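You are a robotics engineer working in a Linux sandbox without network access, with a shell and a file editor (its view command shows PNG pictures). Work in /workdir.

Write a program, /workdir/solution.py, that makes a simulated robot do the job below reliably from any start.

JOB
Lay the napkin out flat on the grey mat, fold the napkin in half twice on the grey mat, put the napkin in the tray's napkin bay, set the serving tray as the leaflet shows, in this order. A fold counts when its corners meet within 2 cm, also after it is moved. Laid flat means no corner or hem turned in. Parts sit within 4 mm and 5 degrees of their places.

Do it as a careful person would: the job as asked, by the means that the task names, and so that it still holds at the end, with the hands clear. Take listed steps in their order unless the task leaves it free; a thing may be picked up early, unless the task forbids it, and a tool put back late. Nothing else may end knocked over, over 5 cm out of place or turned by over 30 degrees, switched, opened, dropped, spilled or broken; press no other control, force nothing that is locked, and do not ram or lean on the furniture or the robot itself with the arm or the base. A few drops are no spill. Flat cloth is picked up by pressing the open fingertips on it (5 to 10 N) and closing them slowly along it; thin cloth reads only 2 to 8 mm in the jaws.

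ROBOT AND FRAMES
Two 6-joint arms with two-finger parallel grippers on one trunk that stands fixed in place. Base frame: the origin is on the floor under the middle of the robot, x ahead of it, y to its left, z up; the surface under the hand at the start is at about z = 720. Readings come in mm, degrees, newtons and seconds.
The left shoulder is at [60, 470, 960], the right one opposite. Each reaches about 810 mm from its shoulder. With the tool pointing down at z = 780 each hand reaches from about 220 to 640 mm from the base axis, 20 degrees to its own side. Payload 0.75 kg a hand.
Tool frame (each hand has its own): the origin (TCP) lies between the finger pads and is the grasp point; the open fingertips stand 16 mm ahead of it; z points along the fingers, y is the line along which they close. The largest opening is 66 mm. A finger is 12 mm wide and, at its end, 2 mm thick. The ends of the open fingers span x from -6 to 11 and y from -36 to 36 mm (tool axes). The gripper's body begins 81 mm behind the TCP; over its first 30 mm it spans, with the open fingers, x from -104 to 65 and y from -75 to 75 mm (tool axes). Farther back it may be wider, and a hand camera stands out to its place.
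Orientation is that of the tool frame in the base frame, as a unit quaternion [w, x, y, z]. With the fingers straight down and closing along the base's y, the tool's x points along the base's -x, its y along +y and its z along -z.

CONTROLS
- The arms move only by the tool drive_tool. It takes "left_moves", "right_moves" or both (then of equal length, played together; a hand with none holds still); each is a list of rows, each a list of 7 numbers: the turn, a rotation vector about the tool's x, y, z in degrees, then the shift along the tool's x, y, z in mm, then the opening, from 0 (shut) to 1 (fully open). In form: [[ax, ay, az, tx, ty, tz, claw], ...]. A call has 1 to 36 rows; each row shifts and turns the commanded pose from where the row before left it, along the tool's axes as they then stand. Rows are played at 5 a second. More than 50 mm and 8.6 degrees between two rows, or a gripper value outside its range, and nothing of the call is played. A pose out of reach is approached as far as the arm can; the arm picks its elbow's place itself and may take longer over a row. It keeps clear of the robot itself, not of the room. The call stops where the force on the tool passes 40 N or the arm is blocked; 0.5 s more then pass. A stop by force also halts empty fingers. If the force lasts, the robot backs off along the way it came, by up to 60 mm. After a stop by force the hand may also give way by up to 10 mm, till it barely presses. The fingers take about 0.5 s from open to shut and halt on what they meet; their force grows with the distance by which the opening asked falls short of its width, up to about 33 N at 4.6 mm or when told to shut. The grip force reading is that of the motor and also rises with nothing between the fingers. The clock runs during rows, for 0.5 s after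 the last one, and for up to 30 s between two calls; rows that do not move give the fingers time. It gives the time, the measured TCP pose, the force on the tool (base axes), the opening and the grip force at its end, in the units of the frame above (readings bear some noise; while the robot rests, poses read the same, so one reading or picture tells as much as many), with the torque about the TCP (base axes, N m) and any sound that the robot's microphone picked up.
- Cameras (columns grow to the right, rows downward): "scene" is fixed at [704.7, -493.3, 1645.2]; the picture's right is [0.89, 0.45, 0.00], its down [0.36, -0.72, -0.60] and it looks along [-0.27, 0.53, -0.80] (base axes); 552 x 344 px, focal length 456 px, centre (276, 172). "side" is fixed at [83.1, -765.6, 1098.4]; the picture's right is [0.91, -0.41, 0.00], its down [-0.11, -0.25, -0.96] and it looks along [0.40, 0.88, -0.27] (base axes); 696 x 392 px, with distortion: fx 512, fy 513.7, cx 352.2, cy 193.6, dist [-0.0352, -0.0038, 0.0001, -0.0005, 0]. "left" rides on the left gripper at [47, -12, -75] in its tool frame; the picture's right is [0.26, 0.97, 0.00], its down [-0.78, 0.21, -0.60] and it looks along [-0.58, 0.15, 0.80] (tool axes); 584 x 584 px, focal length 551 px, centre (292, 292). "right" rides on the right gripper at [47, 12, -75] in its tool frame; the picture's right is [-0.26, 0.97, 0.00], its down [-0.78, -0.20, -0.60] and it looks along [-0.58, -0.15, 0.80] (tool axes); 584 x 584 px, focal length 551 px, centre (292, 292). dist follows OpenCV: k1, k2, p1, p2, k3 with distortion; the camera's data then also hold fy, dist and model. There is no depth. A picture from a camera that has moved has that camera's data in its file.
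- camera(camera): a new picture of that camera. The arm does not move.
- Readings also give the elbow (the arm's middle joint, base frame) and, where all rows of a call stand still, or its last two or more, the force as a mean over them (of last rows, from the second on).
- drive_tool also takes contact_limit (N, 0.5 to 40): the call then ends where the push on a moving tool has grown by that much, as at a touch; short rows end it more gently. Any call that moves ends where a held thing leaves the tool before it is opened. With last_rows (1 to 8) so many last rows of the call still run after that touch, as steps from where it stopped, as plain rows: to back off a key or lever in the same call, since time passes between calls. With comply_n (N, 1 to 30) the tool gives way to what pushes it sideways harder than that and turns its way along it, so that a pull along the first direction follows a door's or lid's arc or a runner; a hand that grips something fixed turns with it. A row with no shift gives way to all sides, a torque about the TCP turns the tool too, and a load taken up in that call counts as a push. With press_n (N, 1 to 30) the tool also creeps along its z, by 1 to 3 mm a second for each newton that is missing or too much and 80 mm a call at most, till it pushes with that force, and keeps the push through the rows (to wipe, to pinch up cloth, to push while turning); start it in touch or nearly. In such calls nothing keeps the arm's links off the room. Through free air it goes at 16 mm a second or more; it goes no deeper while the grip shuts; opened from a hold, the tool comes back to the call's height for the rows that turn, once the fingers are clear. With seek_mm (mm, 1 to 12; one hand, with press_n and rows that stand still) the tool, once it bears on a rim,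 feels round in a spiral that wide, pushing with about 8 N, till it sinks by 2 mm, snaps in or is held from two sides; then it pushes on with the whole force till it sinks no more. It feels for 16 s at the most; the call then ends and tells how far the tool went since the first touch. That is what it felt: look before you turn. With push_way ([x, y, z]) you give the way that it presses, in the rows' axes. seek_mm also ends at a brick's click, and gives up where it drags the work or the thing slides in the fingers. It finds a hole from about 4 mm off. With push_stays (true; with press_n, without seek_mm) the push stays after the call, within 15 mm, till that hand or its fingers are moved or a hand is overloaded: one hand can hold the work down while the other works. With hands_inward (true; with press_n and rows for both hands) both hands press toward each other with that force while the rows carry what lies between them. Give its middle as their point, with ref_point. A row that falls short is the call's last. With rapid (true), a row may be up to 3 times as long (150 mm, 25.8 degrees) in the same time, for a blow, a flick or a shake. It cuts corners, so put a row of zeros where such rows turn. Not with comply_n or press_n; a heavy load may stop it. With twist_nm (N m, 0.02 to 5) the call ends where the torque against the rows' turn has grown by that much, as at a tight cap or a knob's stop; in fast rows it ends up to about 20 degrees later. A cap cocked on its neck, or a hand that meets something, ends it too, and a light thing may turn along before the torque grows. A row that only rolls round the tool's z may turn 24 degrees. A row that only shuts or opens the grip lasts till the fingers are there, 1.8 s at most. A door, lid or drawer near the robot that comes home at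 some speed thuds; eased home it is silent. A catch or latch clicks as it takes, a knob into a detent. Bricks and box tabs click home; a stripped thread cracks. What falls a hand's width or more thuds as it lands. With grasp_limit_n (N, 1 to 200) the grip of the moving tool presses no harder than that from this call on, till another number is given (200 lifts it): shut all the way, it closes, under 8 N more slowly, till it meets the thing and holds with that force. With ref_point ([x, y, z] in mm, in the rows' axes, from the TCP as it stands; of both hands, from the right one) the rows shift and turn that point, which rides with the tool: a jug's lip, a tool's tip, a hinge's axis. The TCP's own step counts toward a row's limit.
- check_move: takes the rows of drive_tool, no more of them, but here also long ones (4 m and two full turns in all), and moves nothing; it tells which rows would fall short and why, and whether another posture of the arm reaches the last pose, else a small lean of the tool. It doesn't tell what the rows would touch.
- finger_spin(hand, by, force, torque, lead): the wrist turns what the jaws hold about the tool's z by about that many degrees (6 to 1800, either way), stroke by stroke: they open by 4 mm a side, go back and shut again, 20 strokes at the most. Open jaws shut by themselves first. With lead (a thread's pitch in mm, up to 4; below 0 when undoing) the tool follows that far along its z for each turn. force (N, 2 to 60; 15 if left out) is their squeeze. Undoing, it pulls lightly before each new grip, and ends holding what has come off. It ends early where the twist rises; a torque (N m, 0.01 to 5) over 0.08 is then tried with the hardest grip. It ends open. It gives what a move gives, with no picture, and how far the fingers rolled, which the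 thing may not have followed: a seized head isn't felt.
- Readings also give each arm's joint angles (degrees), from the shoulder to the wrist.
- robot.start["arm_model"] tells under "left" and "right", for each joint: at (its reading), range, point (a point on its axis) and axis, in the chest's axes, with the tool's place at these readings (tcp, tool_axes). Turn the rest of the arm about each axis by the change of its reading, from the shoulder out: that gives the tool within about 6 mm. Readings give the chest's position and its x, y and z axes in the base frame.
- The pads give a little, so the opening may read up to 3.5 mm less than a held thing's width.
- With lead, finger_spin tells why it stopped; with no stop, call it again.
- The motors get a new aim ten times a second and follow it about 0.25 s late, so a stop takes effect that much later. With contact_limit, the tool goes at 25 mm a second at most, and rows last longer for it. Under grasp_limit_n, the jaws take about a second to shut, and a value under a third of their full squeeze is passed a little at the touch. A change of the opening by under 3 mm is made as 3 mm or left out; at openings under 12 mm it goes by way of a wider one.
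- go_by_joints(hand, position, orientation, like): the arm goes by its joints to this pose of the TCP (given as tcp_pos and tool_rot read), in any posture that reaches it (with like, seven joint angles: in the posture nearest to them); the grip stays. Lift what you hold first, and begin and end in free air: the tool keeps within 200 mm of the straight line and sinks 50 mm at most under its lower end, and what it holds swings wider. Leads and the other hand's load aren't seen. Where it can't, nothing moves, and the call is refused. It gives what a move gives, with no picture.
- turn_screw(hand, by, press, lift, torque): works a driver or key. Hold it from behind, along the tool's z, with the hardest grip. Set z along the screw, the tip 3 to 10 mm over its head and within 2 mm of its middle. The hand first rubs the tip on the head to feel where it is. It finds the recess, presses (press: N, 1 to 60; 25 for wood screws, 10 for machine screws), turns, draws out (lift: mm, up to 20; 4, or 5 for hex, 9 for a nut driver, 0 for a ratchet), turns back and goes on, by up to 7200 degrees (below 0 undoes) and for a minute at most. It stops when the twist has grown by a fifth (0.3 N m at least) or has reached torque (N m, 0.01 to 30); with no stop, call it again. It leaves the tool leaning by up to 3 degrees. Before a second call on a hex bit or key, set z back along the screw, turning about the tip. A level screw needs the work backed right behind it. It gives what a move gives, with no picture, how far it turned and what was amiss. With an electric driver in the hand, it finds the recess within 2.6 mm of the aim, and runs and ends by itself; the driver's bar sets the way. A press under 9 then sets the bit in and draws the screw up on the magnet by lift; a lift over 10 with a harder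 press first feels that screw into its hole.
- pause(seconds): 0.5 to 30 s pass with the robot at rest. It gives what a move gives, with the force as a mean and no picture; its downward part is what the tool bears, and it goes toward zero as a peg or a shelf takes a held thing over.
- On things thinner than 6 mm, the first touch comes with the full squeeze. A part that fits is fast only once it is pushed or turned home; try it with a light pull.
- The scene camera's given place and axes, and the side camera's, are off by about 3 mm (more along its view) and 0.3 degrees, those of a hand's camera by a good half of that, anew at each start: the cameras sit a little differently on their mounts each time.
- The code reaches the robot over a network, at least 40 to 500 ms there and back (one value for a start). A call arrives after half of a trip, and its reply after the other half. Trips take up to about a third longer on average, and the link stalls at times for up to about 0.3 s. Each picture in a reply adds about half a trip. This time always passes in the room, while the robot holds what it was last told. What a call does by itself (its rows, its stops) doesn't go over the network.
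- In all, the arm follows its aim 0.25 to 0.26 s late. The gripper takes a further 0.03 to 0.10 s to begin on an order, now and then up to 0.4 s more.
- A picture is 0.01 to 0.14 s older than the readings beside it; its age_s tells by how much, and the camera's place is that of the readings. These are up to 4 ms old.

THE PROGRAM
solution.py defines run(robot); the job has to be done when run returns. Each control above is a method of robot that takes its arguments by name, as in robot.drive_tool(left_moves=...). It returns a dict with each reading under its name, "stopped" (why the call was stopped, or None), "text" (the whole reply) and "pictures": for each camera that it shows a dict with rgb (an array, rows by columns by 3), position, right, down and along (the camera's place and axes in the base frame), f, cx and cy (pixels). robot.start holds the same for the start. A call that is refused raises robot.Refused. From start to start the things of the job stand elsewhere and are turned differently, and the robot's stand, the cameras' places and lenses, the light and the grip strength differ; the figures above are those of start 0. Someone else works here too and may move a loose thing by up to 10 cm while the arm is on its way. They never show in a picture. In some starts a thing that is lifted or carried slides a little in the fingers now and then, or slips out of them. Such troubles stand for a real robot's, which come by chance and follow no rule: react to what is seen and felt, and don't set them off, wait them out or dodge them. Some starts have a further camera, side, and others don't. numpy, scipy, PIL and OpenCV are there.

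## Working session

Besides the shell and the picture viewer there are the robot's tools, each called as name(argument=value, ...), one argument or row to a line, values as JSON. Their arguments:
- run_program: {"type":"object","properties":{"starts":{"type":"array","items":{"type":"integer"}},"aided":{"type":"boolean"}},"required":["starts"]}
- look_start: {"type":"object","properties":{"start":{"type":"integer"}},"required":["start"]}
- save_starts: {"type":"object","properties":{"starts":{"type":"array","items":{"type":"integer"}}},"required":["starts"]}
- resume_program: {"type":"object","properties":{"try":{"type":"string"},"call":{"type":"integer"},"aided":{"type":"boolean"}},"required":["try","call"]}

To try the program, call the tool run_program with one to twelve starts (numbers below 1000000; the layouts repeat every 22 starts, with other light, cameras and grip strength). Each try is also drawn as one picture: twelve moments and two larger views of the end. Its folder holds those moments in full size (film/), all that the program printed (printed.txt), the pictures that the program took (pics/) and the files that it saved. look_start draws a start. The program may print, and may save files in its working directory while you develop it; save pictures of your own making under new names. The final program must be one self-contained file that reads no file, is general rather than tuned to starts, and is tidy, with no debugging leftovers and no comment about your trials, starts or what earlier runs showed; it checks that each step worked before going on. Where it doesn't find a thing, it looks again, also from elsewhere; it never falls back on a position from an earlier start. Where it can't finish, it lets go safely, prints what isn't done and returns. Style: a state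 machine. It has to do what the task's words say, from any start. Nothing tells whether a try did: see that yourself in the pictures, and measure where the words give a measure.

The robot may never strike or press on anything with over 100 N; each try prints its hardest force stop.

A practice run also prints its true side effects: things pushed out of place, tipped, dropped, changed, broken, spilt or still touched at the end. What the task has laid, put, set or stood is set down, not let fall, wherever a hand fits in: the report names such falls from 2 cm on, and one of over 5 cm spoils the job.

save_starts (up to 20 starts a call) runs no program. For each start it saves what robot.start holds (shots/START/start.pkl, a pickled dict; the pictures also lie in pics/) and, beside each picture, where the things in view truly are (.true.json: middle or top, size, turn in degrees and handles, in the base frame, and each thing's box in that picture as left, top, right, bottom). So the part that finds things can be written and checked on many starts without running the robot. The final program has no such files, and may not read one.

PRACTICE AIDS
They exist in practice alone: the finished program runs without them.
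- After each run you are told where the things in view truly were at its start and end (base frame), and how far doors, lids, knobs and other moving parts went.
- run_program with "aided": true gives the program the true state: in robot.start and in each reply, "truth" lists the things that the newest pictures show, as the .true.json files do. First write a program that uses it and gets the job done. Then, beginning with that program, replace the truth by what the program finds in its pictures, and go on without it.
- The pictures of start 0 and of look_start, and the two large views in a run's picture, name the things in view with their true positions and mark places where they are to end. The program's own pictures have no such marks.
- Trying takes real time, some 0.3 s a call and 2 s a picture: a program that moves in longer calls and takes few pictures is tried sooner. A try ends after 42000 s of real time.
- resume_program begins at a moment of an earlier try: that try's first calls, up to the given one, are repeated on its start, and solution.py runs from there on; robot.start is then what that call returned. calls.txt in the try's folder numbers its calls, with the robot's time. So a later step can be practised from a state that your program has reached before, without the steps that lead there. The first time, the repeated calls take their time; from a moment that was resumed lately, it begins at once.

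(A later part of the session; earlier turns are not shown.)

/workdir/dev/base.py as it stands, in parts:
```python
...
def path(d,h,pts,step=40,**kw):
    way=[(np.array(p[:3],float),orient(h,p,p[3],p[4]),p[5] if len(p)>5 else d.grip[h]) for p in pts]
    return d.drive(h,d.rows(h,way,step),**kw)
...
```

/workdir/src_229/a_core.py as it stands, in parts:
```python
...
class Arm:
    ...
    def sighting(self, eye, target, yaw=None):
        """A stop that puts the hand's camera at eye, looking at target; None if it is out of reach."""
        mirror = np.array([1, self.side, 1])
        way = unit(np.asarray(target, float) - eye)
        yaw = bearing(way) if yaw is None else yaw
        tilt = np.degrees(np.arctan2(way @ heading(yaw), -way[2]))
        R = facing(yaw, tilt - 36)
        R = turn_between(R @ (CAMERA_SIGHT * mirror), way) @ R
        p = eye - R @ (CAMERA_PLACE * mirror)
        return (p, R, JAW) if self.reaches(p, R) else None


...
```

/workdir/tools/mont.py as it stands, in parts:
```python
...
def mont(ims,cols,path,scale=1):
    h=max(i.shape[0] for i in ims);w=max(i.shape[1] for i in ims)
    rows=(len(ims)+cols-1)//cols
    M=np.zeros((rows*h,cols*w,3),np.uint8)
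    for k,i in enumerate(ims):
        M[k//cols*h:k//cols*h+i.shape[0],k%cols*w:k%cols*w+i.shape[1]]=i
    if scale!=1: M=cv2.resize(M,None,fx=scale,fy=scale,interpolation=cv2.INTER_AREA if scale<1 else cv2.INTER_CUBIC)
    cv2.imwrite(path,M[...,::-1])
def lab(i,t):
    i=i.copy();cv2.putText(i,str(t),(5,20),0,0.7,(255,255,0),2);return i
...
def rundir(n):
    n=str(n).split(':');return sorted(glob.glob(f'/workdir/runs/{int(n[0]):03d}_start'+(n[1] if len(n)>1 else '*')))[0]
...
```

```bash
cd /workdir; grep -v '#D$' src/g_parts.py | sed -n 1,235p
```

```text
# --------------------------------------------------------- setting the tray

WELLS_X, WELL_DEPTH = 125.0, 14.0
ABOVE_ALL = TABLE + 175


class Part:
    """A vessel that goes into the well at that y of the tray, or a cap that goes onto a vessel."""

    def __init__(self, name, colour, shape, height, grip, plug, seat):
        self.name, self.colour, self.shape, self.height, self.seat = name, colour, shape, height, seat
        self.grip, self.width = grip        # the height at which it is held, and its width there
        self.plug, self.depth = plug        # radius and length of what goes into the seat
        self.foot, self.lies, self.seated, self.pressed = None, False, False, not self.is_cap
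        self.setter = None                  # the arm that set it, and how high that arm saw its seat

    @property
    def is_cap(self):
        return isinstance(self.seat, Part)

    def is_in(self, arm):
        return arm.opening == 0 and abs(arm.width + 1.5 - self.width) < 4

    def held_at(self, foot, R):
        """The TCP that holds it, standing at foot, close to the fingertips."""
        return foot + self.grip * UP - R[:, 2] * (TIP - 6)


def all_parts():
    """The parts in the leaflet's order: the vessels, then what closes them."""
    pots = [Part(name + " pot", colour, POT, 46, (33, 44), (22, WELL_DEPTH), y)
            for name, colour, y in (("salt", "blue", 32.2), ("oregano", "green", -32.2), ("pepper", "black", -96.6))]
    cruet = Part("oil cruet", "yellow", CRUET, 95, (50, 44), (22, WELL_DEPTH), 96.6)
    lids = [Part(pot.colour + " lid", pot.colour, LID, 25, (23, 14), (16, 7.5), pot) for pot in pots]
    return [*pots, cruet, *lids, Part("yellow stopper", "yellow", STOPPER, 26, (22.5, 22.6), (6, 11.5), cruet)]


def hand_points(opening):
    """Points on the outside of the hand, in tool axes."""
    fingers = [(x * (8 + 0.15 * back), y * (opening / 2 + thick), TIP - back) for back in (0, 15, 35, 55, 75)
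               for x in (-1, 1) for y in (-1, 1) for thick in (0, min(2 + 0.4 * back, 75 - opening / 2))]
    body = [(x, y * half, z) for x, half in ((-104, 28), (-75, 28), (-45, 75), (-5, 75), (35, 75), (65, 42))
            for y in np.linspace(-1, 1, 7) for z in (-81, -111)]
    return np.array(fingers + body)


class TraySteps:
    """The states that set the tray. Each returns the next one."""

    def room(self, points, part, beyond=None, sag=0.0):
        """How far points keep from the table, the tray, the other parts, even if they sag, and a leaflet just beyond x."""
        points = points.reshape(-1, 3)
        heights = points[:, 2] - TABLE
        gaps = [heights, np.maximum(-self.tray.margin(points), heights - 20), np.maximum(-self.bay.margin(points), heights - 28)]
        if beyond is not None:
            gaps.append(max(beyond + 44, 600) + 0.25 * heights - points[:, 0])
        for other in self.parts:
            if other is not part and other.foot is not None:
                radii = np.where(points[:, 2] > other.foot[2] + 76, 12, other.shape.radius)
                gaps.append(np.maximum(norm((points - other.foot)[:, :2]) - radii, points[:, 2] - sag - other.foot[2] - other.height))
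        return np.min(gaps)

    def nearest_arm(self, spot):
        return min(self.body.arms, key=lambda arm: norm(spot - arm.shoulder))

    def park(self, arm):
        stop = arm.aim((300, 440 * arm.side, 1060), 20, opening=JAW)
        if norm(arm.place - stop[0]) > 40:
            self.travel(arm, stop)

    def travel(self, arm, stop):
        """Take the empty hand over everything to a stop."""
        p, R, _ = stop
        above = [(at(arm.place, ABOVE_ALL), None, None)] if arm.place[2] < ABOVE_ALL - 15 else []
        if p[2] < ABOVE_ALL - 15:
            above.append((at(p, ABOVE_ALL), arm.nearest_attitude(at(p, ABOVE_ALL), *arm.stance(p, R)), stop[2]))
        self.body.go(arm, *above, stop, speed=230)

    def look_closely(self, arm, spot):
        out = heading(arm.azimuth(spot))
        for distance, slant in ((distance, slant) for distance in (175, 240, 320) for slant in range(33, 66, 4)):
            stop = arm.sighting(spot + distance * (turn(np.cross(out, UP) * slant) @ UP), spot, bearing(out))
            if stop and self.room(stop[0] + hand_points(JAW) @ stop[1].T, None, spot[0], sag=24) > 12:
                self.park(self.body.other(arm))
                self.travel(arm, stop)
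                return self.body.view(arm)
        raise Trouble(f"the {arm.name} camera cannot look at {np.round(spot)}")

    def see_tray(self):
        """Find the tray anew; the parts that sit in it have gone along with it."""
        views, before = [], self.tray
        for arm in self.body.arms:
            self.park(self.body.other(arm))
            for x in (-60, 60):
                self.travel(arm, arm.overlooking(before.place(x, 0), 520))
                views.append(self.body.view(arm))
        self.tray = find_tray(views)
        for part in self.parts:
            if part.seated:
                part.foot = self.tray.place(*before.own(part.foot), part.foot[2])

    def find_parts(self):
        """Look over the table beside the tray for the parts that are not in it yet."""
        self.see_tray()
        loose = [part for part in self.parts if not part.seated]
        for part in loose[:]:
            if part.setter and (not part.is_cap or part.seat.seated) and (self.verify(part) or part.foot is not None):
                loose.remove(part)
        right, views, edge = self.right, [], self.tray.middle[1] - 135
        spots = [(320, -60), (540, -40), (560, -160), (420, -220), (320, -160), (430, 20), (480, -300), (400, 300), (280, 80), (540, 150)]
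        self.park(self.left)
        for count, (x, y) in enumerate(spots, 1):
            self.travel(right, right.overlooking(np.array([x, edge + y, TABLE]), 450))
            views.append(self.body.view(right))
            if count in (5, 7, 10) and self.place_parts(loose, views, (TABLE, TRAY_TOP, BAY_FLOOR + 6) if count == 10 else (TABLE,)):
                break
        return "choose_way"

    def place_parts(self, loose, views, levels):
        """Give each of the loose parts its place by the views; returns whether they show them all."""
        taken = [part.foot for part in self.parts if part not in loose]

        def allowed(points, level):
            on = self.tray.margin(points) < -8 if level == TABLE else self.tray.margin(points) > 0
            return np.all([on] + [norm((points - foot)[..., :2]) > 31 for foot in taken], 0)

        for part in sorted(loose, key=lambda part: (CRUET, LID, POT, STOPPER).index(part.shape)):
            found = [(*part.shape.agree(views, foot), score) for level in levels
                     for score, foot in find_standing(views, part.colour, part.shape, level, allowed) if score > 0.3]
            foot, share, _ = max(found, key=lambda option: option[1] + option[2], default=(None, 0, 0))
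            part.foot, part.lies = foot if share > 0.6 else None, False
            if part.foot is None and not part.is_cap:
                found = [find_lying(views, part.colour, part.shape, level, allowed) for level in levels]
                score, middle, _ = max(found, key=lambda option: option[0])
                if score > 0.5:
                    part.foot, part.lies = middle - part.shape.radius * UP, True
            taken += [] if part.foot is None else [part.foot]
        return all(part.foot is not None for part in loose)

    def home(self, part):
        """Where its foot is when it sits in its place."""
        if part.is_cap:
            return part.seat.foot + (part.seat.height - part.depth) * UP
        return self.tray.place(WELLS_X, part.seat, TRAY_TOP - part.depth)

    def stances(self, arm, part, foot, push=8):
        """For each lean at which the hand can be at the part standing at foot: the cost and roll of its best way."""
        found, hand = {}, hand_points(min(part.width + 18, JAW) if foot[2] < TABLE + 4 else part.width + 9)
        for lean in range(-35, 56, 5) if norm((foot - arm.shoulder)[:2]) < 775 else ():
            for roll in sorted(range(-160, 161, 20), key=abs):
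                if lean in found and found[lean][0] < 0.15 * abs(roll):
                    break
                R = facing(arm.azimuth(foot) + roll, lean)
                p = part.held_at(foot, R)
                if arm.reaches(p, R, 1.3) and arm.reaches(p - R[:, 2] * 55, R) and arm.reaches(p - 8 * UP, R, 0.3):
                    room = self.room(np.array([p + hand @ R.T - R[:, 2] * back for back in (0, 28, 55)]), part, foot[0])
                    cost = 0.15 * abs(roll) + 2 * max(0, 12 - room) + max(0, push - arm.strength(p, R))
                    if room > 1 and (lean not in found or cost < found[lean][0]):
                        found[lean] = cost, roll
        return found

    def carrying(self, arm, part, goal, lean, rolls):
        """Feet and tool axes that carry the part upright, and as low as is safe, to above a goal; or None."""
        shares = np.linspace(0, 1, 3 + int(max(abs(rolls[1] - rolls[0]) / 20, norm(goal - part.foot) / 40)))
        hand, base = hand_points(part.width), Shape.circle(part.shape.radius, 0)[::4]
        for rise in (36, 46, 64, 86, 112, 135):
            feet = np.array([part.foot + (goal - part.foot) * share for share in shares])
            ramps = [end[2] + over - 0.6 * np.maximum(norm((feet - end)[:, :2]) - 55, 0)
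                     for end, over in ((part.foot, 28), (goal, part.depth + 32))]
            feet[:, 2] = np.maximum(TABLE + rise, np.maximum(*ramps))
            way = [(foot, facing(arm.azimuth(foot) + rolls[0] + (rolls[1] - rolls[0]) * share, lean)) for foot, share in zip(feet, shares)]
            swept = np.linspace(feet[:-1], feet[1:], 4)[..., None, :] + base
            if self.room(swept, part, sag=12) > 13 and all(
                    arm.reaches(part.held_at(foot, R), R) and self.room(part.held_at(foot, R) + hand @ R.T, part) > 13 for foot, R in way):
                return way
        return None

    def best_move(self, part, goal, stretch=np.inf):
        """The arm and the way for it to carry the part to a goal, or None; the farther arm may stretch only that far."""
        options = []
        for arm in self.body.arms:
            first = self.stances(arm, part, part.foot)
            if first and (arm is self.nearest_arm(goal) or norm((goal - arm.shoulder)[:2]) < stretch):
                last = self.stances(arm, part, goal, 28 if goal[2] > TRAY_TOP else 8)
                if arm is self.nearest_arm(part.foot) or norm((part.foot - arm.shoulder)[:2]) < stretch:
                    options += [(first[lean][0] + last[lean][0] + 0.4 * abs(lean - 15), arm, lean, (first[lean][1], last[lean][1]))
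                                for lean in first if lean in last]
        for _, arm, lean, rolls in sorted(options, key=lambda option: option[0]):
            way = self.carrying(arm, part, goal, lean, rolls)
            if way:
                return arm, way
        return None

    def free_spots(self, part):
        """Where on the table the part may be put for a while."""
        patch = np.concatenate([Shape.circle(radius, 15) for radius in (12, 42)])
        spots = [np.array([x, self.tray.middle[1] + y, TABLE])
                 for x in np.arange(max(250, self.mat.middle[0] - 292), 520, 30) for y in range(-330, 331, 15)]
        return [spot for spot in spots if self.room(spot + patch, part) > 14 and norm(spot - part.foot) > 25]

    def plan_move(self, part, stretch):
        """Plan the part's move: into its place, or first to a free spot from where a hand can take it there."""
        foot, home = part.foot, self.home(part)
        self.part, self.goal, self.move = part, home, norm((foot - home)[:2]) > 40 and self.best_move(part, home, stretch)
        if self.move:
            return "aim_at_seat"
        setter, spots = self.nearest_arm(home), self.free_spots(part)
        spots.sort(key=lambda spot: max(norm(spot - setter.shoulder), 560) + max(norm(spot - self.right.shoulder), 600)
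                   + 0.15 * norm(spot - foot))
        for spot in spots[:50]:
            part.foot = spot
            onward = self.best_move(part, home, stretch)
            part.foot = foot
            self.goal, self.move = spot, onward and self.best_move(part, spot, stretch)
            if self.move:
                return "take_part"
        return None

    def choose_way(self):
        """Choose what to do next: all the vessels come first, then their caps."""
        loose = [part for part in self.parts if not part.seated]
        self.part = next((part for part in self.parts if part.seated and not part.pressed), None)
        if self.part or not loose:
            return "press_cap" if self.part else "check_tray"
        part = self.part = next((part for part in loose if part.lies), loose[0])
        if part.lies or part.shape is STOPPER and part.foot is not None and part.foot[2] < TABLE + 10:
            self.toppled = self.see_toppled(part)
            if self.toppled[1] is not None:
                return "right_part"
        for stretch in (715, 775):
            for part in loose:
                state = part.is_cap == loose[0].is_cap and part.foot is not None and self.plan_move(part, stretch)
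                if state:
```

```bash
cd /workdir; sed -n '/def fetch\|def aim_at_seat/,$p' src/g_parts.py | grep -v '#D$' 
```

```text
    def aim_at_seat(self):
        """Measure the well or the vessel that the part goes into, with the hand that will set it."""
        part, arm = self.part, self.move[0]
        shape, foot = (part.seat.shape, part.seat.foot) if part.is_cap else (WELL, self.goal)
        found, share = shape.fit(self.look_closely(arm, foot + shape.height * UP), foot, 16)
        if share < 0.7 or abs(found[2] - foot[2]) > 13:
            if part.is_cap:
                part.seat.seated = False
            raise Trouble(f"the place for the {part.name} is not where it was")
        self.goal = self.goal + found - foot
        return "take_part"

    def close_on_part(self, p, R):
        """Come along the fingers to a pose and close them on the part."""
        body, part, arm = self.body, self.part, self.move[0]
        body.go(arm, (p - R[:, 2] * 32, R, min(part.width + 18, JAW)), speed=90)
        for backs in ((26, 20, 14), (9, 4, 0)):
            body.trace(arm, [(p - R[:, 2] * back, R) for back in backs])
        body.grip(arm, part.width + 6)
        body.grip(arm, 0, 2)
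        if not part.is_in(arm):
            self.release()
            raise Trouble(f"the fingers did not get the {part.name}")

    def take_part(self):
        body, part, (arm, way) = self.body, self.part, self.move
        R, least, part.setter = way[0][1], 0.85 if part.shape is STOPPER else 0.5 if part.setter else 0.65, None
        self.park(body.other(arm))
        self.travel(arm, (part.held_at(part.foot, R) - R[:, 2] * 55, R, JAW))
        foot, share = part.shape.fit(body.view(arm), part.foot, 16)
        if share < least or abs(foot[2] - part.foot[2]) > 13:
            raise Trouble(f"the {part.name} is not where it was")
        part.foot = foot
        self.close_on_part(part.held_at(foot, R), R)
        p, R = arm.pose
        self.in_hand, self.upright = (foot - p) @ R * [1, 0, 1], UP @ R
        return "carry_part"

    def carry_part(self):
        """Carry the part to above its goal, and see there how it sits in the fingers."""
        body, part, (arm, way) = self.body, self.part, self.move
        feet = [at(arm.place + arm.pose[1] @ self.in_hand, way[0][0][2])] + [foot for foot, _ in way[1:-1]] + [at(self.goal, way[-1][0][2])]
        axes = [turn_between(R @ self.upright, UP) @ R for _, R in way]
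        body.go(arm, *[(foot - R @ self.in_hand, R, None) for foot, R in zip(feet, axes)], speed=90)
        if not part.is_in(arm):
            raise Trouble(f"the {part.name} slipped from the hand")
        p, R = arm.pose
        foot, share = part.shape.fit(body.view(arm), p + R @ self.in_hand, 8)
        if share > 0.62:
            self.in_hand = (at(foot, (p + R @ self.in_hand)[2]) - p if part.shape is LID else foot - p) @ R
        return "seat_part" if norm((self.goal - self.home(part))[:2]) < 25 else "stand_part"

    def entering(self, R, tilt, aside):
        """Poses that dip the lowest edge of the tilted part into its seat, slide it to the wall and right it there."""
        part, poses = self.part, []
        low = -unit(np.cross(R[:, 1], UP))
        dip, slide = part.plug * np.sin(np.radians(tilt)), tilt * part.plug / 55
        keys = np.array([(tilt, -slide, 0), (tilt, -slide, 1.5 * dip), (tilt, 0.9 * slide, 2 * dip),
                         (0, 0.7 * slide, 2.6 * dip), (0, 0.4 * slide, part.depth if tilt else 6)])
        for angle, shift, sunk in np.concatenate([np.linspace(a, b, 5)[1:] for a, b in zip(keys, keys[1:])][-4 if tilt else -1:]):
            tilted = turn(R[:, 1] * -angle)
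            edge = self.goal + aside + (part.depth - sunk) * UP + low * (part.plug + shift)
            poses.append((edge - tilted @ (low * part.plug + R @ self.in_hand), tilted @ R))
        return poses

    def release(self):
        body, arm = self.body, self.move[0]
        body.grip(arm, min(self.part.width + 9, JAW), 2)
        body.go(arm, (arm.place - arm.pose[1][:, 2] * 55, arm.pose[1], None), speed=100)

    def above_goal(self):
        arm = self.move[0]
        return (arm.place + arm.pose[1] @ self.in_hand - self.goal)[2]

    def seat_part(self):
        """Lower the part into its seat, push it home and let go."""
        body, part, (arm, way) = self.body, self.part, self.move
        R, step = turn_between(way[-1][1] @ self.upright, UP) @ way[-1][1], 2.5 if part.is_cap else 4.0
        part.setter, part.pressed = (arm, self.goal[2]), not part.is_cap
        for aside in ((0, 0), (0, 0), (1, 0), (-1, 0), (0, 1), (0, -1)):
            body.lower(arm, self.entering(R, 0 if part.is_cap else 10, step * np.array([*aside, 0])))
            body.push(arm, (4,))
            if not part.is_in(arm):
                raise Trouble(f"the {part.name} slipped from the hand")
            if self.above_goal() < (part.depth - 2.5 if part.is_cap else 6):
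                body.push(arm, (10, 17, 24, 30) if part.is_cap else (8,), self.above_goal() - (1.5 if part.shape is LID else -1))
                part.pressed |= self.above_goal() < 2.5
                if part.is_cap and self.above_goal() < -12:
                    raise Trouble(f"the {part.name} went down beside its place")
                self.release()
                return "check_part"
            body.go(arm, (arm.place + 30 * UP, arm.pose[1], None), speed=80)
        raise Trouble(f"the {part.name} does not go into its place")

    def stand_part(self):
        """Stand the part on the table."""
        body, part, (arm, way) = self.body, self.part, self.move
        R = turn_between(way[-1][1] @ self.upright, UP) @ way[-1][1]
        body.lower(arm, [(self.goal + rise * UP - R @ self.in_hand, R) for rise in (2, 0, -2)])
        body.push(arm, (3, 5))
        if self.above_goal() > 10:
            raise Trouble(f"the {part.name} does not come down to the table")
        part.foot = at(arm.place + arm.pose[1] @ self.in_hand, self.goal[2])
        self.release()
        return "choose_way"

    def put_back(self):
        """Take the part that would not go in back to where it stood."""
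        arm, way = self.move
        self.goal, self.move = self.part.foot, (arm, way[::-1])
        self.carry_part()
        self.stand_part()
        return "find_parts"

    def verify(self, part):
        """Look whether the part sits upright in its place; a vessel that sticks there askew is noted to be taken out."""
        (arm, height), home = part.setter, self.home(part)
        view = self.look_closely(arm, home + part.height * UP)
        foot, share = part.shape.fit(view, at(home, height), 14)
        share *= norm((foot - home)[:2]) < 16
        part.seated = share > (0.85 if part.is_cap else 0.78) and foot[2] - height < 8
        part.foot = at(foot, home[2]) if part.seated else foot if share > 0.55 and not part.is_cap else None
        return part.seated

    def check_part(self):
        if not self.verify(self.part):
            raise Trouble(f"the {self.part.name} does not sit in its place")
        return "choose_way"

    def press_cap(self):
        """Press a cap that may stand proud down with the shut fingers."""
        body, part, arm = self.body, self.part, self.nearest_arm(self.part.foot)
        foot, share = part.shape.fit(self.look_closely(arm, part.foot + part.height * UP), part.foot, 16)
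        part.pressed = True
        top = foot + part.height * UP
        ways = [(cost + 0.4 * abs(lean), facing(arm.azimuth(foot) + roll, lean))
                for lean, (cost, roll) in self.stances(arm, part, foot, 28).items()]
        ways = [(cost, top - R[:, 2] * (TIP - 2), R) for cost, R in ways if arm.reaches(top - R[:, 2] * TIP + 40 * UP, R)]
        if share < 0.65 or not ways:
            part.seated = False
            raise Trouble(f"the {part.name} cannot be pressed down")
        _, p, R = min(ways, key=lambda way: way[0])
        self.travel(arm, (p - R[:, 2] * 45, R, 4))
        body.lower(arm, [(p + rise * UP, R) for rise in (3, 0)])
        body.push(arm, (6, 14, 22, 29))
        body.go(arm, (p - R[:, 2] * 45, R, None), speed=100)
        return "check_part"

    def check_tray(self):
        """Look once more at every cap, which shows that its vessel is in place too."""
        for cap in (part for part in self.parts if part.is_cap):
            if not self.verify(cap):
                raise Trouble(f"the {cap.name} is no longer in its place")
        return "finish"
```

```bash
cd /workdir; cat runs/229_start1010/pics/$(ls runs/229_start1010/pics | tail -2 | head -1) | head -c 600; echo; cat tools/mont.py; awk '$2>925 && $4=="camera"' runs/229_start1010/calls.txt | tr '\n' ';' | sed 's/ s camera//g'; ls runs/229_start1010/pics | grep png | tail -32 | tr '\n' ' '
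```

```text
{"position": [480.8, -53.7, 915.3], "right": [-0.6163, 0.7728, 0.1518], "down": [0.5068, 0.2417, 0.8275], "along": [0.6028, 0.5869, -0.5407], "f": 550.6, "cx": 292.0, "cy": 292.0, "age_s": 0.024}
import pickle,numpy as np,cv2,sys
def load(s): return pickle.load(open(f'/workdir/shots/{s}/start.pkl','rb'))
def mont(ims,cols,path,scale=1):
    h=max(i.shape[0] for i in ims);w=max(i.shape[1] for i in ims)
    rows=(len(ims)+cols-1)//cols
    M=np.zeros((rows*h,cols*w,3),np.uint8)
    for k,i in enumerate(ims):
        M[k//cols*h:k//cols*h+i.shape[0],k%cols*w:k%cols*w+i.shape[1]]=i
    if scale!=1: M=cv2.resize(M,None,fx=scale,fy=scale,interpolation=cv2.INTER_AREA if scale<1 else cv2.INTER_CUBIC)
    cv2.imwrite(path,M[...,::-1])
def lab(i,t):
    i=i.copy();cv2.putText(i,str(t),(5,20),0,0.7,(255,255,0),2);return i
import json,glob
def truth(s):
    T={}
    for f in sorted(glob.glob(f'/workdir/shots/{s}/pics/*.true.json')):
        for x in json.load(open(f))['things']: T[x['name']]=x
    return T
def rundir(n):
    n=str(n).split(':');return sorted(glob.glob(f'/workdir/runs/{int(n[0]):03d}_start'+(n[1] if len(n)>1 else '*')))[0]
def pics(n): return [pickle.load(open(f,'rb')) for f in sorted(glob.glob(rundir(n)+'/p[0-9]*.pkl'))]
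546 932.1;548 934.2;550 938.1;557 950.5;562 960.2;564 961.4;567 966.9;569 968.1;571 971.4;573 974.4;575 976.5;577 977.6;579 979.4;581 981.1;583 985.0;596 1000.4;598 1002.6;600 1007.1;607 1018.5;620 1033.4;622 1037.8;624 1047.1;626 1050.5;633 1062.9;648 1079.5;650 1081.5;652 1082.7;654 1084.5;656 1087.1;576_right.png 578_right.png 585_right.png 598_right.png 600_right.png 602_right.png 610_right.png 615_left.png 617_left.png 620_right.png 622_right.png 624_right.png 626_right.png 628_right.png 630_right.png 632_right.png 634_right.png 636_right.png 649_right.png 652_right.png 654_right.png 661_right.png 674_right.png 676_right.png 678_right.png 680_right.png 688_right.png 703_right.png 705_right.png 707_right.png 709_right.png 711_right.png 
```

```bash
cd /workdir/tools; cat > cp.py <<'E'
"""cp.py run:start ids... : montage of a clean run's pictures"""
from mont import *
import os
d=rundir(sys.argv[1]); F=sorted(glob.glob(d+'/pics/*.png'),key=lambda f:int(os.path.basename(f).split('_')[0]))
F=[f for f in F if not os.path.basename(f).startswith('000')]
C=[l.split() for l in open(d+'/calls.txt') if l.strip().endswith('camera')]
assert len(C)==len(F),(len(C),len(F))
sel=eval('lambda c,t:'+sys.argv[2]); size=int(sys.argv[3]) if len(sys.argv)>3 else 300
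ims=[lab(cv2.resize(cv2.imread(f)[::-1,::-1,::-1].copy(),(size,size),interpolation=cv2.INTER_AREA),f"{c[0]} {float(c[1]):.0f}{f.split('_')[-1][0]}") for c,f in zip(C,F) if sel(int(c[0]),float(c[1]))]
print(len(ims)); mont(ims,min(len(ims),1600//size),'/workdir/view/m.png')
E
python3 cp.py 229:1010 "c in (548,550,557,571,573,575,577,579,581,583,648,650,652,654,656)" 300
```

```text
15
```

View /workdir/view/m.png

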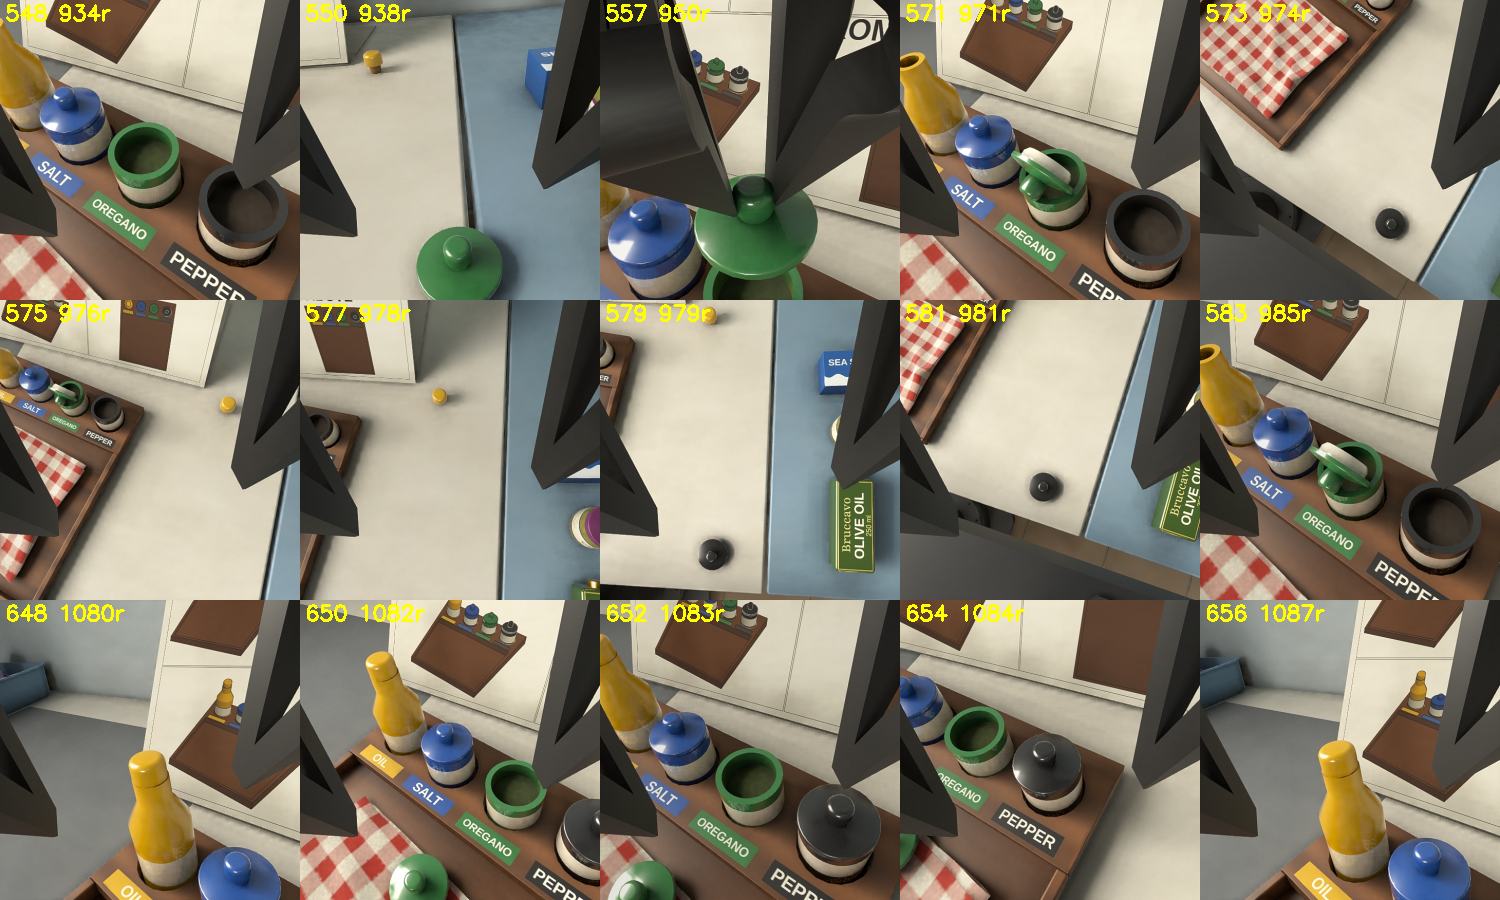

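```bash
cd /workdir/tools; awk '$2>3770 && $2<3825' ../runs/229_start1000/calls.txt | sed 's/ s drive_tool//; s/ s camera/C/' | tr '\n' ';'; python3 cp.py 229:1000 "3770<t<3832" 320; cp ../view/m.png ../view/m1.png; sed -n 1,135p ../src/e_part_sight.py | grep -v '#D$'
```

```text
1975 3770.4;1976 3771.5;1977 3773.4;1978 3774.4;1979 3775.3;1980 3776.4;1981 3777.5;1982 3778.3;1983 3780.5;1984 3782.4;1985 3784.5;1986 3784.6C;1987 3786.9;1988 3787.1C;1989 3789.9;1990 3790.1C;1991 3791.6;1992 3792.8;1993 3794.1;1994 3795.2;1995 3796.7;1996 3800.8;1997 3800.9C;1998 3802.0;1999 3803.1;2000 3804.1;2001 3806.0;2002 3807.1;2003 3808.1;2004 3809.1;2005 3810.2;2006 3811.3;2007 3812.2;2008 3813.7;2009 3815.5;2010 3817.6;2011 3817.8C;2012 3820.9;2013 3821.0C;2014 3822.8;2015 3823.0C;9


# ------------------------------------------------ seeing the parts and wells

class Shape:
    """An upright round thing of convex pieces, each a list of (radius, height).

    Rims are circles that show whole from above; bands show only at the front.
    """

    def __init__(self, *pieces, rims=(), bands=()):
        self.pieces, self.rims, self.bands = pieces, rims, bands
        self.profile = np.concatenate(pieces).astype(float)
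        self.radius, self.height = self.profile.max(0)

    @staticmethod
    def circle(radius, height, first=0.0, last=360.0):
        return np.array([heading(angle) * radius + height * UP for angle in np.linspace(first, last, 40)])

    def edges(self, view, foot):
        """Points on the edges that a view shows of it, and the way across them in the picture."""
        curves, hulls, front = [], [], bearing(view.eye - foot)
        for piece in self.pieces:
            rings = np.concatenate([self.circle(*point) for point in piece])
            hull = cv2.convexHull(view.project(foot + rings).astype(np.float32), returnPoints=False).ravel()
            hull = rings[[*hull, hull[0]]]
            run = np.concatenate([[0], np.cumsum(norm(np.diff(hull, axis=0)))])
            curves.append(np.column_stack([np.interp(np.linspace(0, run[-1], 90), run, column) for column in hull.T]))
            hulls.append(view.project(foot + hull).astype(np.float32))
        shown = [cv2.pointPolygonTest(hulls[k - 1], pixel, True) < 2
                 for k, curve in enumerate(curves) for pixel in view.project(foot + curve)]
        curves += [self.circle(*rim) for rim in self.rims if foot[2] + rim[1] < view.eye[2] - 15]
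        curves += [self.circle(*band, front - 70, front + 70)[::2] for band in self.bands]
        along = np.concatenate([np.gradient(view.project(foot + curve), axis=0) for curve in curves])
        shown += [True] * (len(along) - len(shown))
        return np.concatenate(curves)[shown], unit(along[shown, ::-1] * [1, -1])

    def best(self, view, feet, step):
        """Of feet about a step apart, the one at which the view shows its edges best, and the share of them that shows."""
        middle, free = feet.mean(0), view.free()
        blur = max(1.0, 0.55 * step * view.focal[0] / norm(middle + self.height * UP - view.eye))
        smooth = cv2.GaussianBlur(np.log(view.rgb.astype(np.float32) + 25), (0, 0), blur)
        slopes = np.stack(np.gradient(smooth, axis=(1, 0)), -1) * blur * free[..., None, None]
        points, across = self.edges(view, middle)
        pixels = view.project(feet[:, None] + points).astype(np.float32)
        slope = [cv2.remap(slopes[..., axis].copy(), pixels, None, cv2.INTER_LINEAR) * across[:, axis, None] for axis in (0, 1)]
        strength = norm(slope[0] + slope[1])
        best = np.argmax((strength / (strength + 0.12)).sum(1))
        seen = sample(free, pixels[best], 0) > 0
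        return feet[best], np.sum(strength[best] > 0.03) / max(seen.sum(), 0.5 * len(seen))

    def fit(self, view, foot, span=12.0, level=False):
        """Where it stands, up to span from foot, and the share of its edges that the view shows there."""
        for step, count, depths in ((2.0, int(span / 2), 0), (0.9, 3, 3), (0.35, 3, 3), (0.35, 1, 2))[:2 if level else 4]:
            depths = 0 if level else depths
            shifts = np.mgrid[-count:count + 1, -count:count + 1, -depths:depths + 1].reshape(3, -1).T
            ray = unit(foot + self.profile[:, 1].mean() * UP - view.eye)
            foot, share = self.best(view, foot + step * shifts @ np.array([[1, 0, 0], [0, 1, 0], 2.5 * ray]), step)
        return foot, share

    def agree(self, views, foot):
        """Where the nearest views that have all of it in sight put it on the table, and how much of it they show."""
        bounds = foot + np.concatenate([self.circle(radius + 4, height) for radius, height in self.profile])
        views = [view for view in views if sample(view.free(), view.project(bounds), 0).mean() > 0.9]
        views.sort(key=lambda view: norm(view.eye - foot))
        fits = [self.fit(view, foot, 6 + 0.18 * self.height, level=True) for view in views[:2]]
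        feet, shares = zip(*fits or [(foot, 0)])
        return np.mean(feet, 0), np.mean(shares) - 0.03 * norm(feet[0] - feet[-1]) - 0.1 * (len(fits) < 2)


POT = Shape([(21, 0), (22, 2), (22, 46)], rims=[(22, 46), (17.8, 46)], bands=[(22, 37), (22, 17)])
CRUET = Shape([(21, 0), (22, 2), (22, 58), (12, 76)], [(12, 72), (12, 95)], rims=[(12, 95), (8, 95)], bands=[(22, 40), (22, 16)])
LID = Shape([(21.8, 7.2), (21.8, 9), (20.5, 10.3)])
STOPPER = Shape([(11.3, 11.7), (11.3, 22.5), (9, 25.5)])
WELL = Shape([(23.6, 14)])
SECTIONS = {POT: (44, 15, 22), CRUET: (52, 0, 21), LID: (11, 0, 21), STOPPER: (20, 0, 11)}  # height and radii of solid colour


def likeness(view, colour):
    """How much each pixel looks that colour, from 0 to 1."""
    rgb = balanced(view)
    r, g, b = np.moveaxis(rgb / (rgb.sum(-1, keepdims=True) + 20), -1, 0)
    if colour == "black":
        light = rgb.mean(-1) / np.percentile(rgb.mean(-1), 80)
        return np.clip((0.62 - light) / 0.2, 0, 1) * np.clip((0.14 - np.ptp([r, g, b], axis=0)) / 0.06, 0, 1)
    tint = dict(yellow=(np.minimum(g, r) - b - 0.08) / 0.12, blue=(b - g - 0.04) / 0.09, green=(g - np.maximum(r, b) - 0.02) / 0.08,
                cork=np.minimum(r - b - 0.1, 1.6 * (r - g) - (g - b)) / 0.04)
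    return np.clip(tint[colour], 0, 1)


def stopper_pose(view, spot):
    """The middle of the stopper's head near a spot, and the way in which its cork sticks out if it has toppled, else None."""
    spot = at(spot, TABLE + STOPPER.radius)
    points = spot + at(np.moveaxis(np.mgrid[-34:35, -34:35], 0, -1), 0)
    yellow, cork = (view.shows(likeness(view, colour), points) > 0.5 for colour in ("yellow", "cork"))
    yellow &= ~cork & (norm(points - spot) < 24)
    if yellow.sum() < 150:
        return spot, None
    head = points[yellow].mean(0)
    if yellow[norm(points - head) < 4].mean() < 0.3:
        return head - UP, UP
    moment = (points - head)[cork & (norm(points - head) < 20)].sum(0)
    # Seen on a slant, a standing stopper shows some cork toward the camera.
    return head, unit(moment) if norm(moment - 700 * at(unit(view.eye - head), 0)) > 620 else None


def colour_plan(views, colour, points):
    """How much the views show that colour at the points."""
    shown = np.array([view.shows(likeness(view, colour), points) for view in views])
    return np.nansum(shown, 0) / (np.isfinite(shown).sum(0) + 0.3)


def find_lying(views, colour, shape, level, allowed):
    """How well a vessel shows on its side on that level, the middle of its label there, and the way to its foot."""
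    points, ((_, top), (_, bottom)), found = plan(level + 1.8 * shape.radius), shape.bands, []
    evidence, free = colour_plan(views, colour, points), allowed(points, level)
    steps = at(np.moveaxis(np.mgrid[-38:39, -38:39], 0, -1) * CELL, 0)
    for way in heading(np.arange(0, 360, 6)):
        heights, aside = (top + bottom) / 2 - steps @ way, np.abs(steps @ np.cross(way, UP))
        outside = np.max([aside - np.interp(heights, *shape.profile.T[::-1]), -heights, heights - shape.height], 0)
        coloured = (outside < 0) & ((heights > top) | (heights < bottom))
        plain = (outside < 9) & ~coloured
        scores = np.where(free, cv2.filter2D(evidence, -1, coloured / coloured.sum() - 1.3 * plain / plain.sum()), -1)
        found.append((scores.max(), at(points.reshape(-1, 3)[scores.argmax()], level + shape.radius), way))
    return max(found, key=lambda option: option[0])


def find_standing(views, colour, shape, level, allowed):
    """The best places, among the allowed ones, for a thing of that colour and shape to stand on that level."""
    height, inner, outer = SECTIONS[shape]
    points = plan(level + height)
    evidence = colour_plan(views, colour, points)
    radii = norm(np.moveaxis(np.mgrid[-18:19, -18:19], 0, -1)) * CELL
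    inside, around = (radii >= inner) & (radii <= outer), (radii > outer + 3) & (radii < outer + 10)
```

View /workdir/view/m1.png

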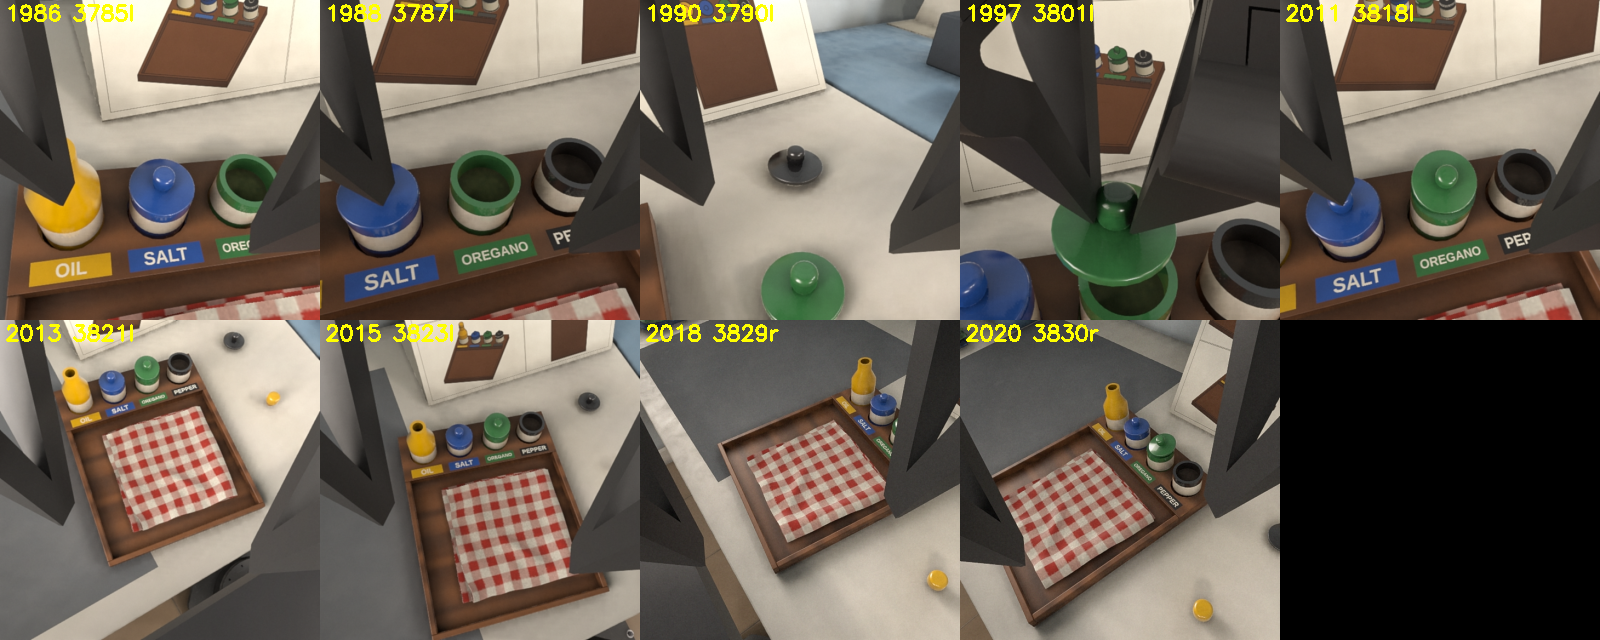

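```bash
cd /workdir; sed -n 118,182p src/a_core.py; sed -n 250,266p src/a_core.py; cat dev/main.py; cat dev/k.py; sed -n 1,29p src/z_dev.py; sh mk.sh main; echo '{"all":{"real":5},"queue":[]}' > plan.json
```

```text
            places.append(p)
            R = R @ turn(axis * angle)
            p = p + R @ link
        return p, R, np.array(axes), np.array(places)

    def solve(self, p, R, near=np.zeros(6)):
        """Joint angles for a pose, elbow up and forearm rolled as in near; None if it is too far or too near."""
        wrist = p - R @ self.LINKS[5] - self.shoulder
        upper, fore, far = norm(self.LINKS[1]), norm(self.LINKS[2]), norm(wrist)
        if not 60 < far < upper + fore - 2:
            return None
        crank = np.degrees(np.arctan2(self.LINKS[1, 0], self.LINKS[1, 2]))
        lean = np.degrees(np.arctan2(norm(wrist[:2]), wrist[2])
                          - np.arccos((upper ** 2 + far ** 2 - fore ** 2) / (2 * upper * far)))
        bend = np.degrees(np.arccos((far ** 2 - upper ** 2 - fore ** 2) / (2 * upper * fore)))
        rest = (turn(0, 0, bearing(wrist)) @ turn(0, lean + bend, 0)).T @ R
        s = self.axes[0, 2]
        roll = s * near[3] + wrap(bearing(rest[:, 2]) - s * near[3], 180)
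        rest = turn(0, 0, -roll) @ rest
        pitch = np.degrees(np.arctan2(rest[0, 2], rest[2, 2]))
        spin = bearing((turn(0, -pitch, 0) @ rest)[:, 0])
        return np.array([s * bearing(wrist), lean - crank, bend + crank, s * roll, pitch, s * spin])

    def posture(self, p, R):
        """The joint angles for a pose close to the present one."""
        q = self.solve(p, R, self.joints)
        if q is None:
            raise Trouble(f"the {self.name} hand cannot reach {np.round(p)}")
        return q

    def reaches(self, p, R, spare=1.0):
        q, margin = self.solve(p, R), spare * np.array([2, 2, 2, 5, 5, 5])
        if q is None or not 23 + margin[2] < q[2] < 155 - margin[2]:
            return False
        hand = p + self.HAND[:, :3] @ R.T
        if np.any(norm(np.maximum(np.abs(hand) - self.BENCH, 0)) < self.HAND[:, 3] + 4 * spare) or p[0] < 190 and p[2] < 880:
            return False
        q = q - self.offsets
        return bool(np.all(q > self.limits[:, 0] + margin) and np.all(q < self.limits[:, 1] - margin))

    def line(self, first, p, R):
        """Joint angles that take the TCP straight from a posture to a pose, without swinging the wrist over."""
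        last = self.solve(p, R)
        if last is None:
            raise Trouble(f"the {self.name} hand cannot reach {np.round(p)}")
        ends = np.array([[*place, *self.stance(place, axes)] for place, axes in (self.chain(first)[:2], (p, R))])
        keys = np.linspace(*ends, 13)
        try:
            q = [first]
            for key in keys[1:-1]:
                q.append(self.solve(key[:3], self.nearest_attitude(key[:3], *key[3:], spare=0.0), q[-1]))
            q = np.array(q + [self.solve(p, R, q[-1])])
            steps = np.abs(np.diff(q[:, 3:], axis=0))
            if (steps.max() < 40 and np.abs(q[:, 3]).max() < 140 and np.abs(q[:, 5]).max() < 174
                    and steps[np.abs(q[1:, 4]) < 8, 0].sum() < 6):
                return q
        except Trouble:
            pass
        if abs(last[4]) < 3:
            last[3], last[5] = first[3], np.clip(last[3] + last[5] - first[3], -ROLL, ROLL)
        q = np.linspace(first, last, 13)
        share = np.concatenate([[0], np.cumsum(np.clip(np.abs(q[1:, 4] + q[:-1, 4]) / 2 - 6, 0.01, 15))])
        rolled = first[3] + (last[3] - first[3]) * share / share[-1]
        q[:, 3], q[:, 5] = rolled, np.clip(q[:, 5] + q[:, 3] - rolled, -174, 174)
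        for joints, key in zip(q[1:-1], keys[1:-1]):
        local = turn(0, 0, -self.azimuth(p)) @ R
        swing = turn_between(-UP, local[:, 2])
        side, back, _ = turn_vector(swing)
        return -back, bearing((swing.T @ local @ FINGERS_DOWN)[:, 0]), side

    def nearest_attitude(self, p, lean, roll, side=0.0, spare=1.0):
        """The attitude, with its lean changed as little as the arm's reach demands."""
        for change in sorted(range(-70, 71), key=abs):
            R = self.attitude(p, lean + change, roll, side)
            if self.reaches(p, R, spare):
                return R
        raise Trouble(f"the {self.name} hand cannot reach {np.round(p)}")

    def aim(self, p, lean=0.0, yaw=None, opening=None):
        """A stop for Body.go(); with the fingers down the camera looks toward yaw and they close across it."""
        return self.rolled(p, lean, 0.0 if yaw is None else np.clip(wrap(yaw - self.azimuth(p)), -ROLL, ROLL), opening)

def order():
    """options of this run; resumed runs take theirs in turn from the queue"""
    plan = json.load(open('/workdir/plan.json')); opt = dict(plan.get('all', {}))
    if _D.first['time'] > 1:
        for n, o in enumerate(plan['queue']):
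            if o['start'] != start_no(): continue
            try: os.mkdir(f'/workdir/var/{n}'); opt.update(o); break
            except FileExistsError: pass
        else: raise SystemError('no order')
    return opt
def O(key, default): return _D.opt.get(key, default)
def run(robot):
    _D.first = dict(robot.start); _D.opt = order(); job = Job(dev_body(robot)); state = 'survey'
    if 'state' in _D.opt: state = load_state(job, _D.opt['state']); state = O('begin', state); job.troubles = 0
    _D.begun = _D.calls; log('options', _D.opt)
    try: job.run(state)
    except Exception: log(traceback.format_exc()); print(traceback.format_exc()[-40:])
    log(f'== end t={_D.now} real={time.time() - _D.t0:.0f}')
_carry = Job.carry_part
def topple(self):
    """dev: let a vessel and the stopper topple once"""
    part, (arm, way) = self.part, self.move
    done = self.__dict__.setdefault('knocked', [])
    if part.name in done or part not in (self.parts[(2, 3, 0)[start_no() % 3]], self.parts[-1]): return _carry(self)
    done.append(part.name)
    b = self.body; p, R = arm.pose
    lean, roll, _ = arm.stance(p, R)
    spot = at(part.foot, TABLE + part.grip + 12)
    b.go(arm, (p + 30 * UP, R, None), arm.poised(spot + 10 * UP, facing(arm.azimuth(p) + roll, lean + 42 if lean < 22 else lean - 45)), speed=80)
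    b.grip(arm, JAW, 4)
    b.go(arm, (arm.place - arm.pose[1][:, 2] * 70, None, None))
    return 'find_parts'
if "start" in os.getcwd() and 440 <= start_no() < 880: Job.carry_part = topple


# ==== development only ====
import pickle, time, os, io, json, traceback
np.set_printoptions(suppress=True, precision=1, linewidth=220)
class _D: n = 0; truth = {}; t0 = time.time(); now = 0; last = None; tag = ''; calls = 0; variant = 0; opt = {}; state = ''
class _Spy:
    def __init__(s, robot):
        s._r = robot; s.start = robot.start; s.Refused = robot.Refused; _D.last = robot.start; _D.t0 = time.time()
        for t in robot.start.get('truth') or []: _D.truth[t['name']] = t
    def __getattr__(s, name):
        f = getattr(s._r, name)
        def call(**kw):
            if time.time() - _D.t0 > O('real', 2400): raise SystemError('out of real time')
            _D.calls += 1; r = f(**kw)
            for t in r.get('truth') or []: _D.truth[t['name']] = t
            if 'time' in r: _D.now = r['time']; _D.last = r
            open('text.txt','a').write(f'--- {_D.calls} {name} {[(k,len(v) if isinstance(v,list) else v) for k,v in kw.items()]}\n'+r.get('text','')+'\n')
            for k in r:
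                if 'out of reach' in k: log('   SHORT', k[:10], r[k])
            if r.get('stopped'): log('   STOP', name, r['stopped'][:110])
            if name == 'camera':
                p = dict(r['pictures'][kw['camera']])
                p.update(cam=kw['camera'], tag=_D.tag, state=_D.state, truth=r.get('truth'), calls=_D.calls, cal={a.name: (a.offsets, a.mount) for a in _D.body.arms},
                         read={k: v for k, v in _D.last.items() if k not in ('pictures', 'text', 'truth', 'arm_model')})
                pickle.dump(p, open(f'p{_D.n:03d}.pkl', 'wb')); _D.n += 1
            return r
        return call
def log(*a):
```

run_program(
  starts=[3],
  aided=true,
)

```text
start 3: the program ran to its end; ended at 6 s after 4 calls; force stops 0; side effects: none; picture: runs/230_start3/film.png
truly, at the start (base frame, mm): napkin middle [459.0, -83.0, 747.0], its own corners [[380.0, 24.0, 727.0], [396.0, -148.0, 727.0], [452.0, -93.0, 797.0], [559.0, 3.0, 727.0]], 21% lying open; grey mat top [568.0, 320.0, 720.0], turned -90.0 degrees; tray's napkin bay top [449.0, -75.0, 726.0], turned -96.0 degrees; serving tray middle [489.0, -79.0, 730.0], turned -96.0 degrees; oil cruet middle [654.0, -321.0, 767.0], turned 137.0 degrees; yellow stopper middle [579.0, -370.0, 733.0], turned 22.0 degrees; salt pot middle [600.0, -454.0, 743.0], turned -26.0 degrees; blue lid middle [311.0, -444.0, 732.0], turned -86.0 degrees; oregano pot middle [478.0, -413.0, 743.0], turned -38.0 degrees; green lid middle [394.0, -305.0, 732.0], turned 136.0 degrees; pepper pot middle [315.0, -332.0, 743.0], turned -85.0 degrees; black lid middle [547.0, -304.0, 732.0], turned 19.0 degrees; olive oil tin middle [362.0, -575.0, 740.0], turned 0.0 degrees; caper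 jar middle [493.0, -575.0, 753.0], turned -90.0 degrees; sea salt box middle [583.0, -570.0, 740.0], turned -86.0 degrees
truly, at the end (base frame, mm): napkin middle [459.0, -83.0, 747.0], its own corners [[380.0, 24.0, 727.0], [396.0, -148.0, 727.0], [452.0, -93.0, 797.0], [559.0, 3.0, 727.0]], 21% lying open; grey mat top [568.0, 320.0, 720.0], turned -90.0 degrees; tray's napkin bay top [449.0, -75.0, 726.0], turned -96.0 degrees; serving tray middle [489.0, -79.0, 730.0], turned -96.0 degrees; oil cruet middle [654.0, -321.0, 767.0], turned 137.0 degrees; yellow stopper middle [579.0, -370.0, 733.0], turned 22.0 degrees; salt pot middle [600.0, -454.0, 743.0], turned -26.0 degrees; blue lid middle [311.0, -444.0, 732.0], turned -86.0 degrees; oregano pot middle [478.0, -413.0, 743.0], turned -38.0 degrees; green lid middle [394.0, -305.0, 732.0], turned 136.0 degrees; pepper pot middle [315.0, -332.0, 743.0], turned -85.0 degrees; black lid middle [547.0, -304.0, 732.0], turned 19.0 degrees; olive oil tin middle [362.0, -575.0, 740.0], turned 0.0 degrees; caper jar middle [493.0, -575.0, 753.0], turned -90.0 degrees; sea salt box middle [583.0, -570.0, 740.0], turned -86.0 degrees
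^^^^^^^^^
SystemError: out of real time
```

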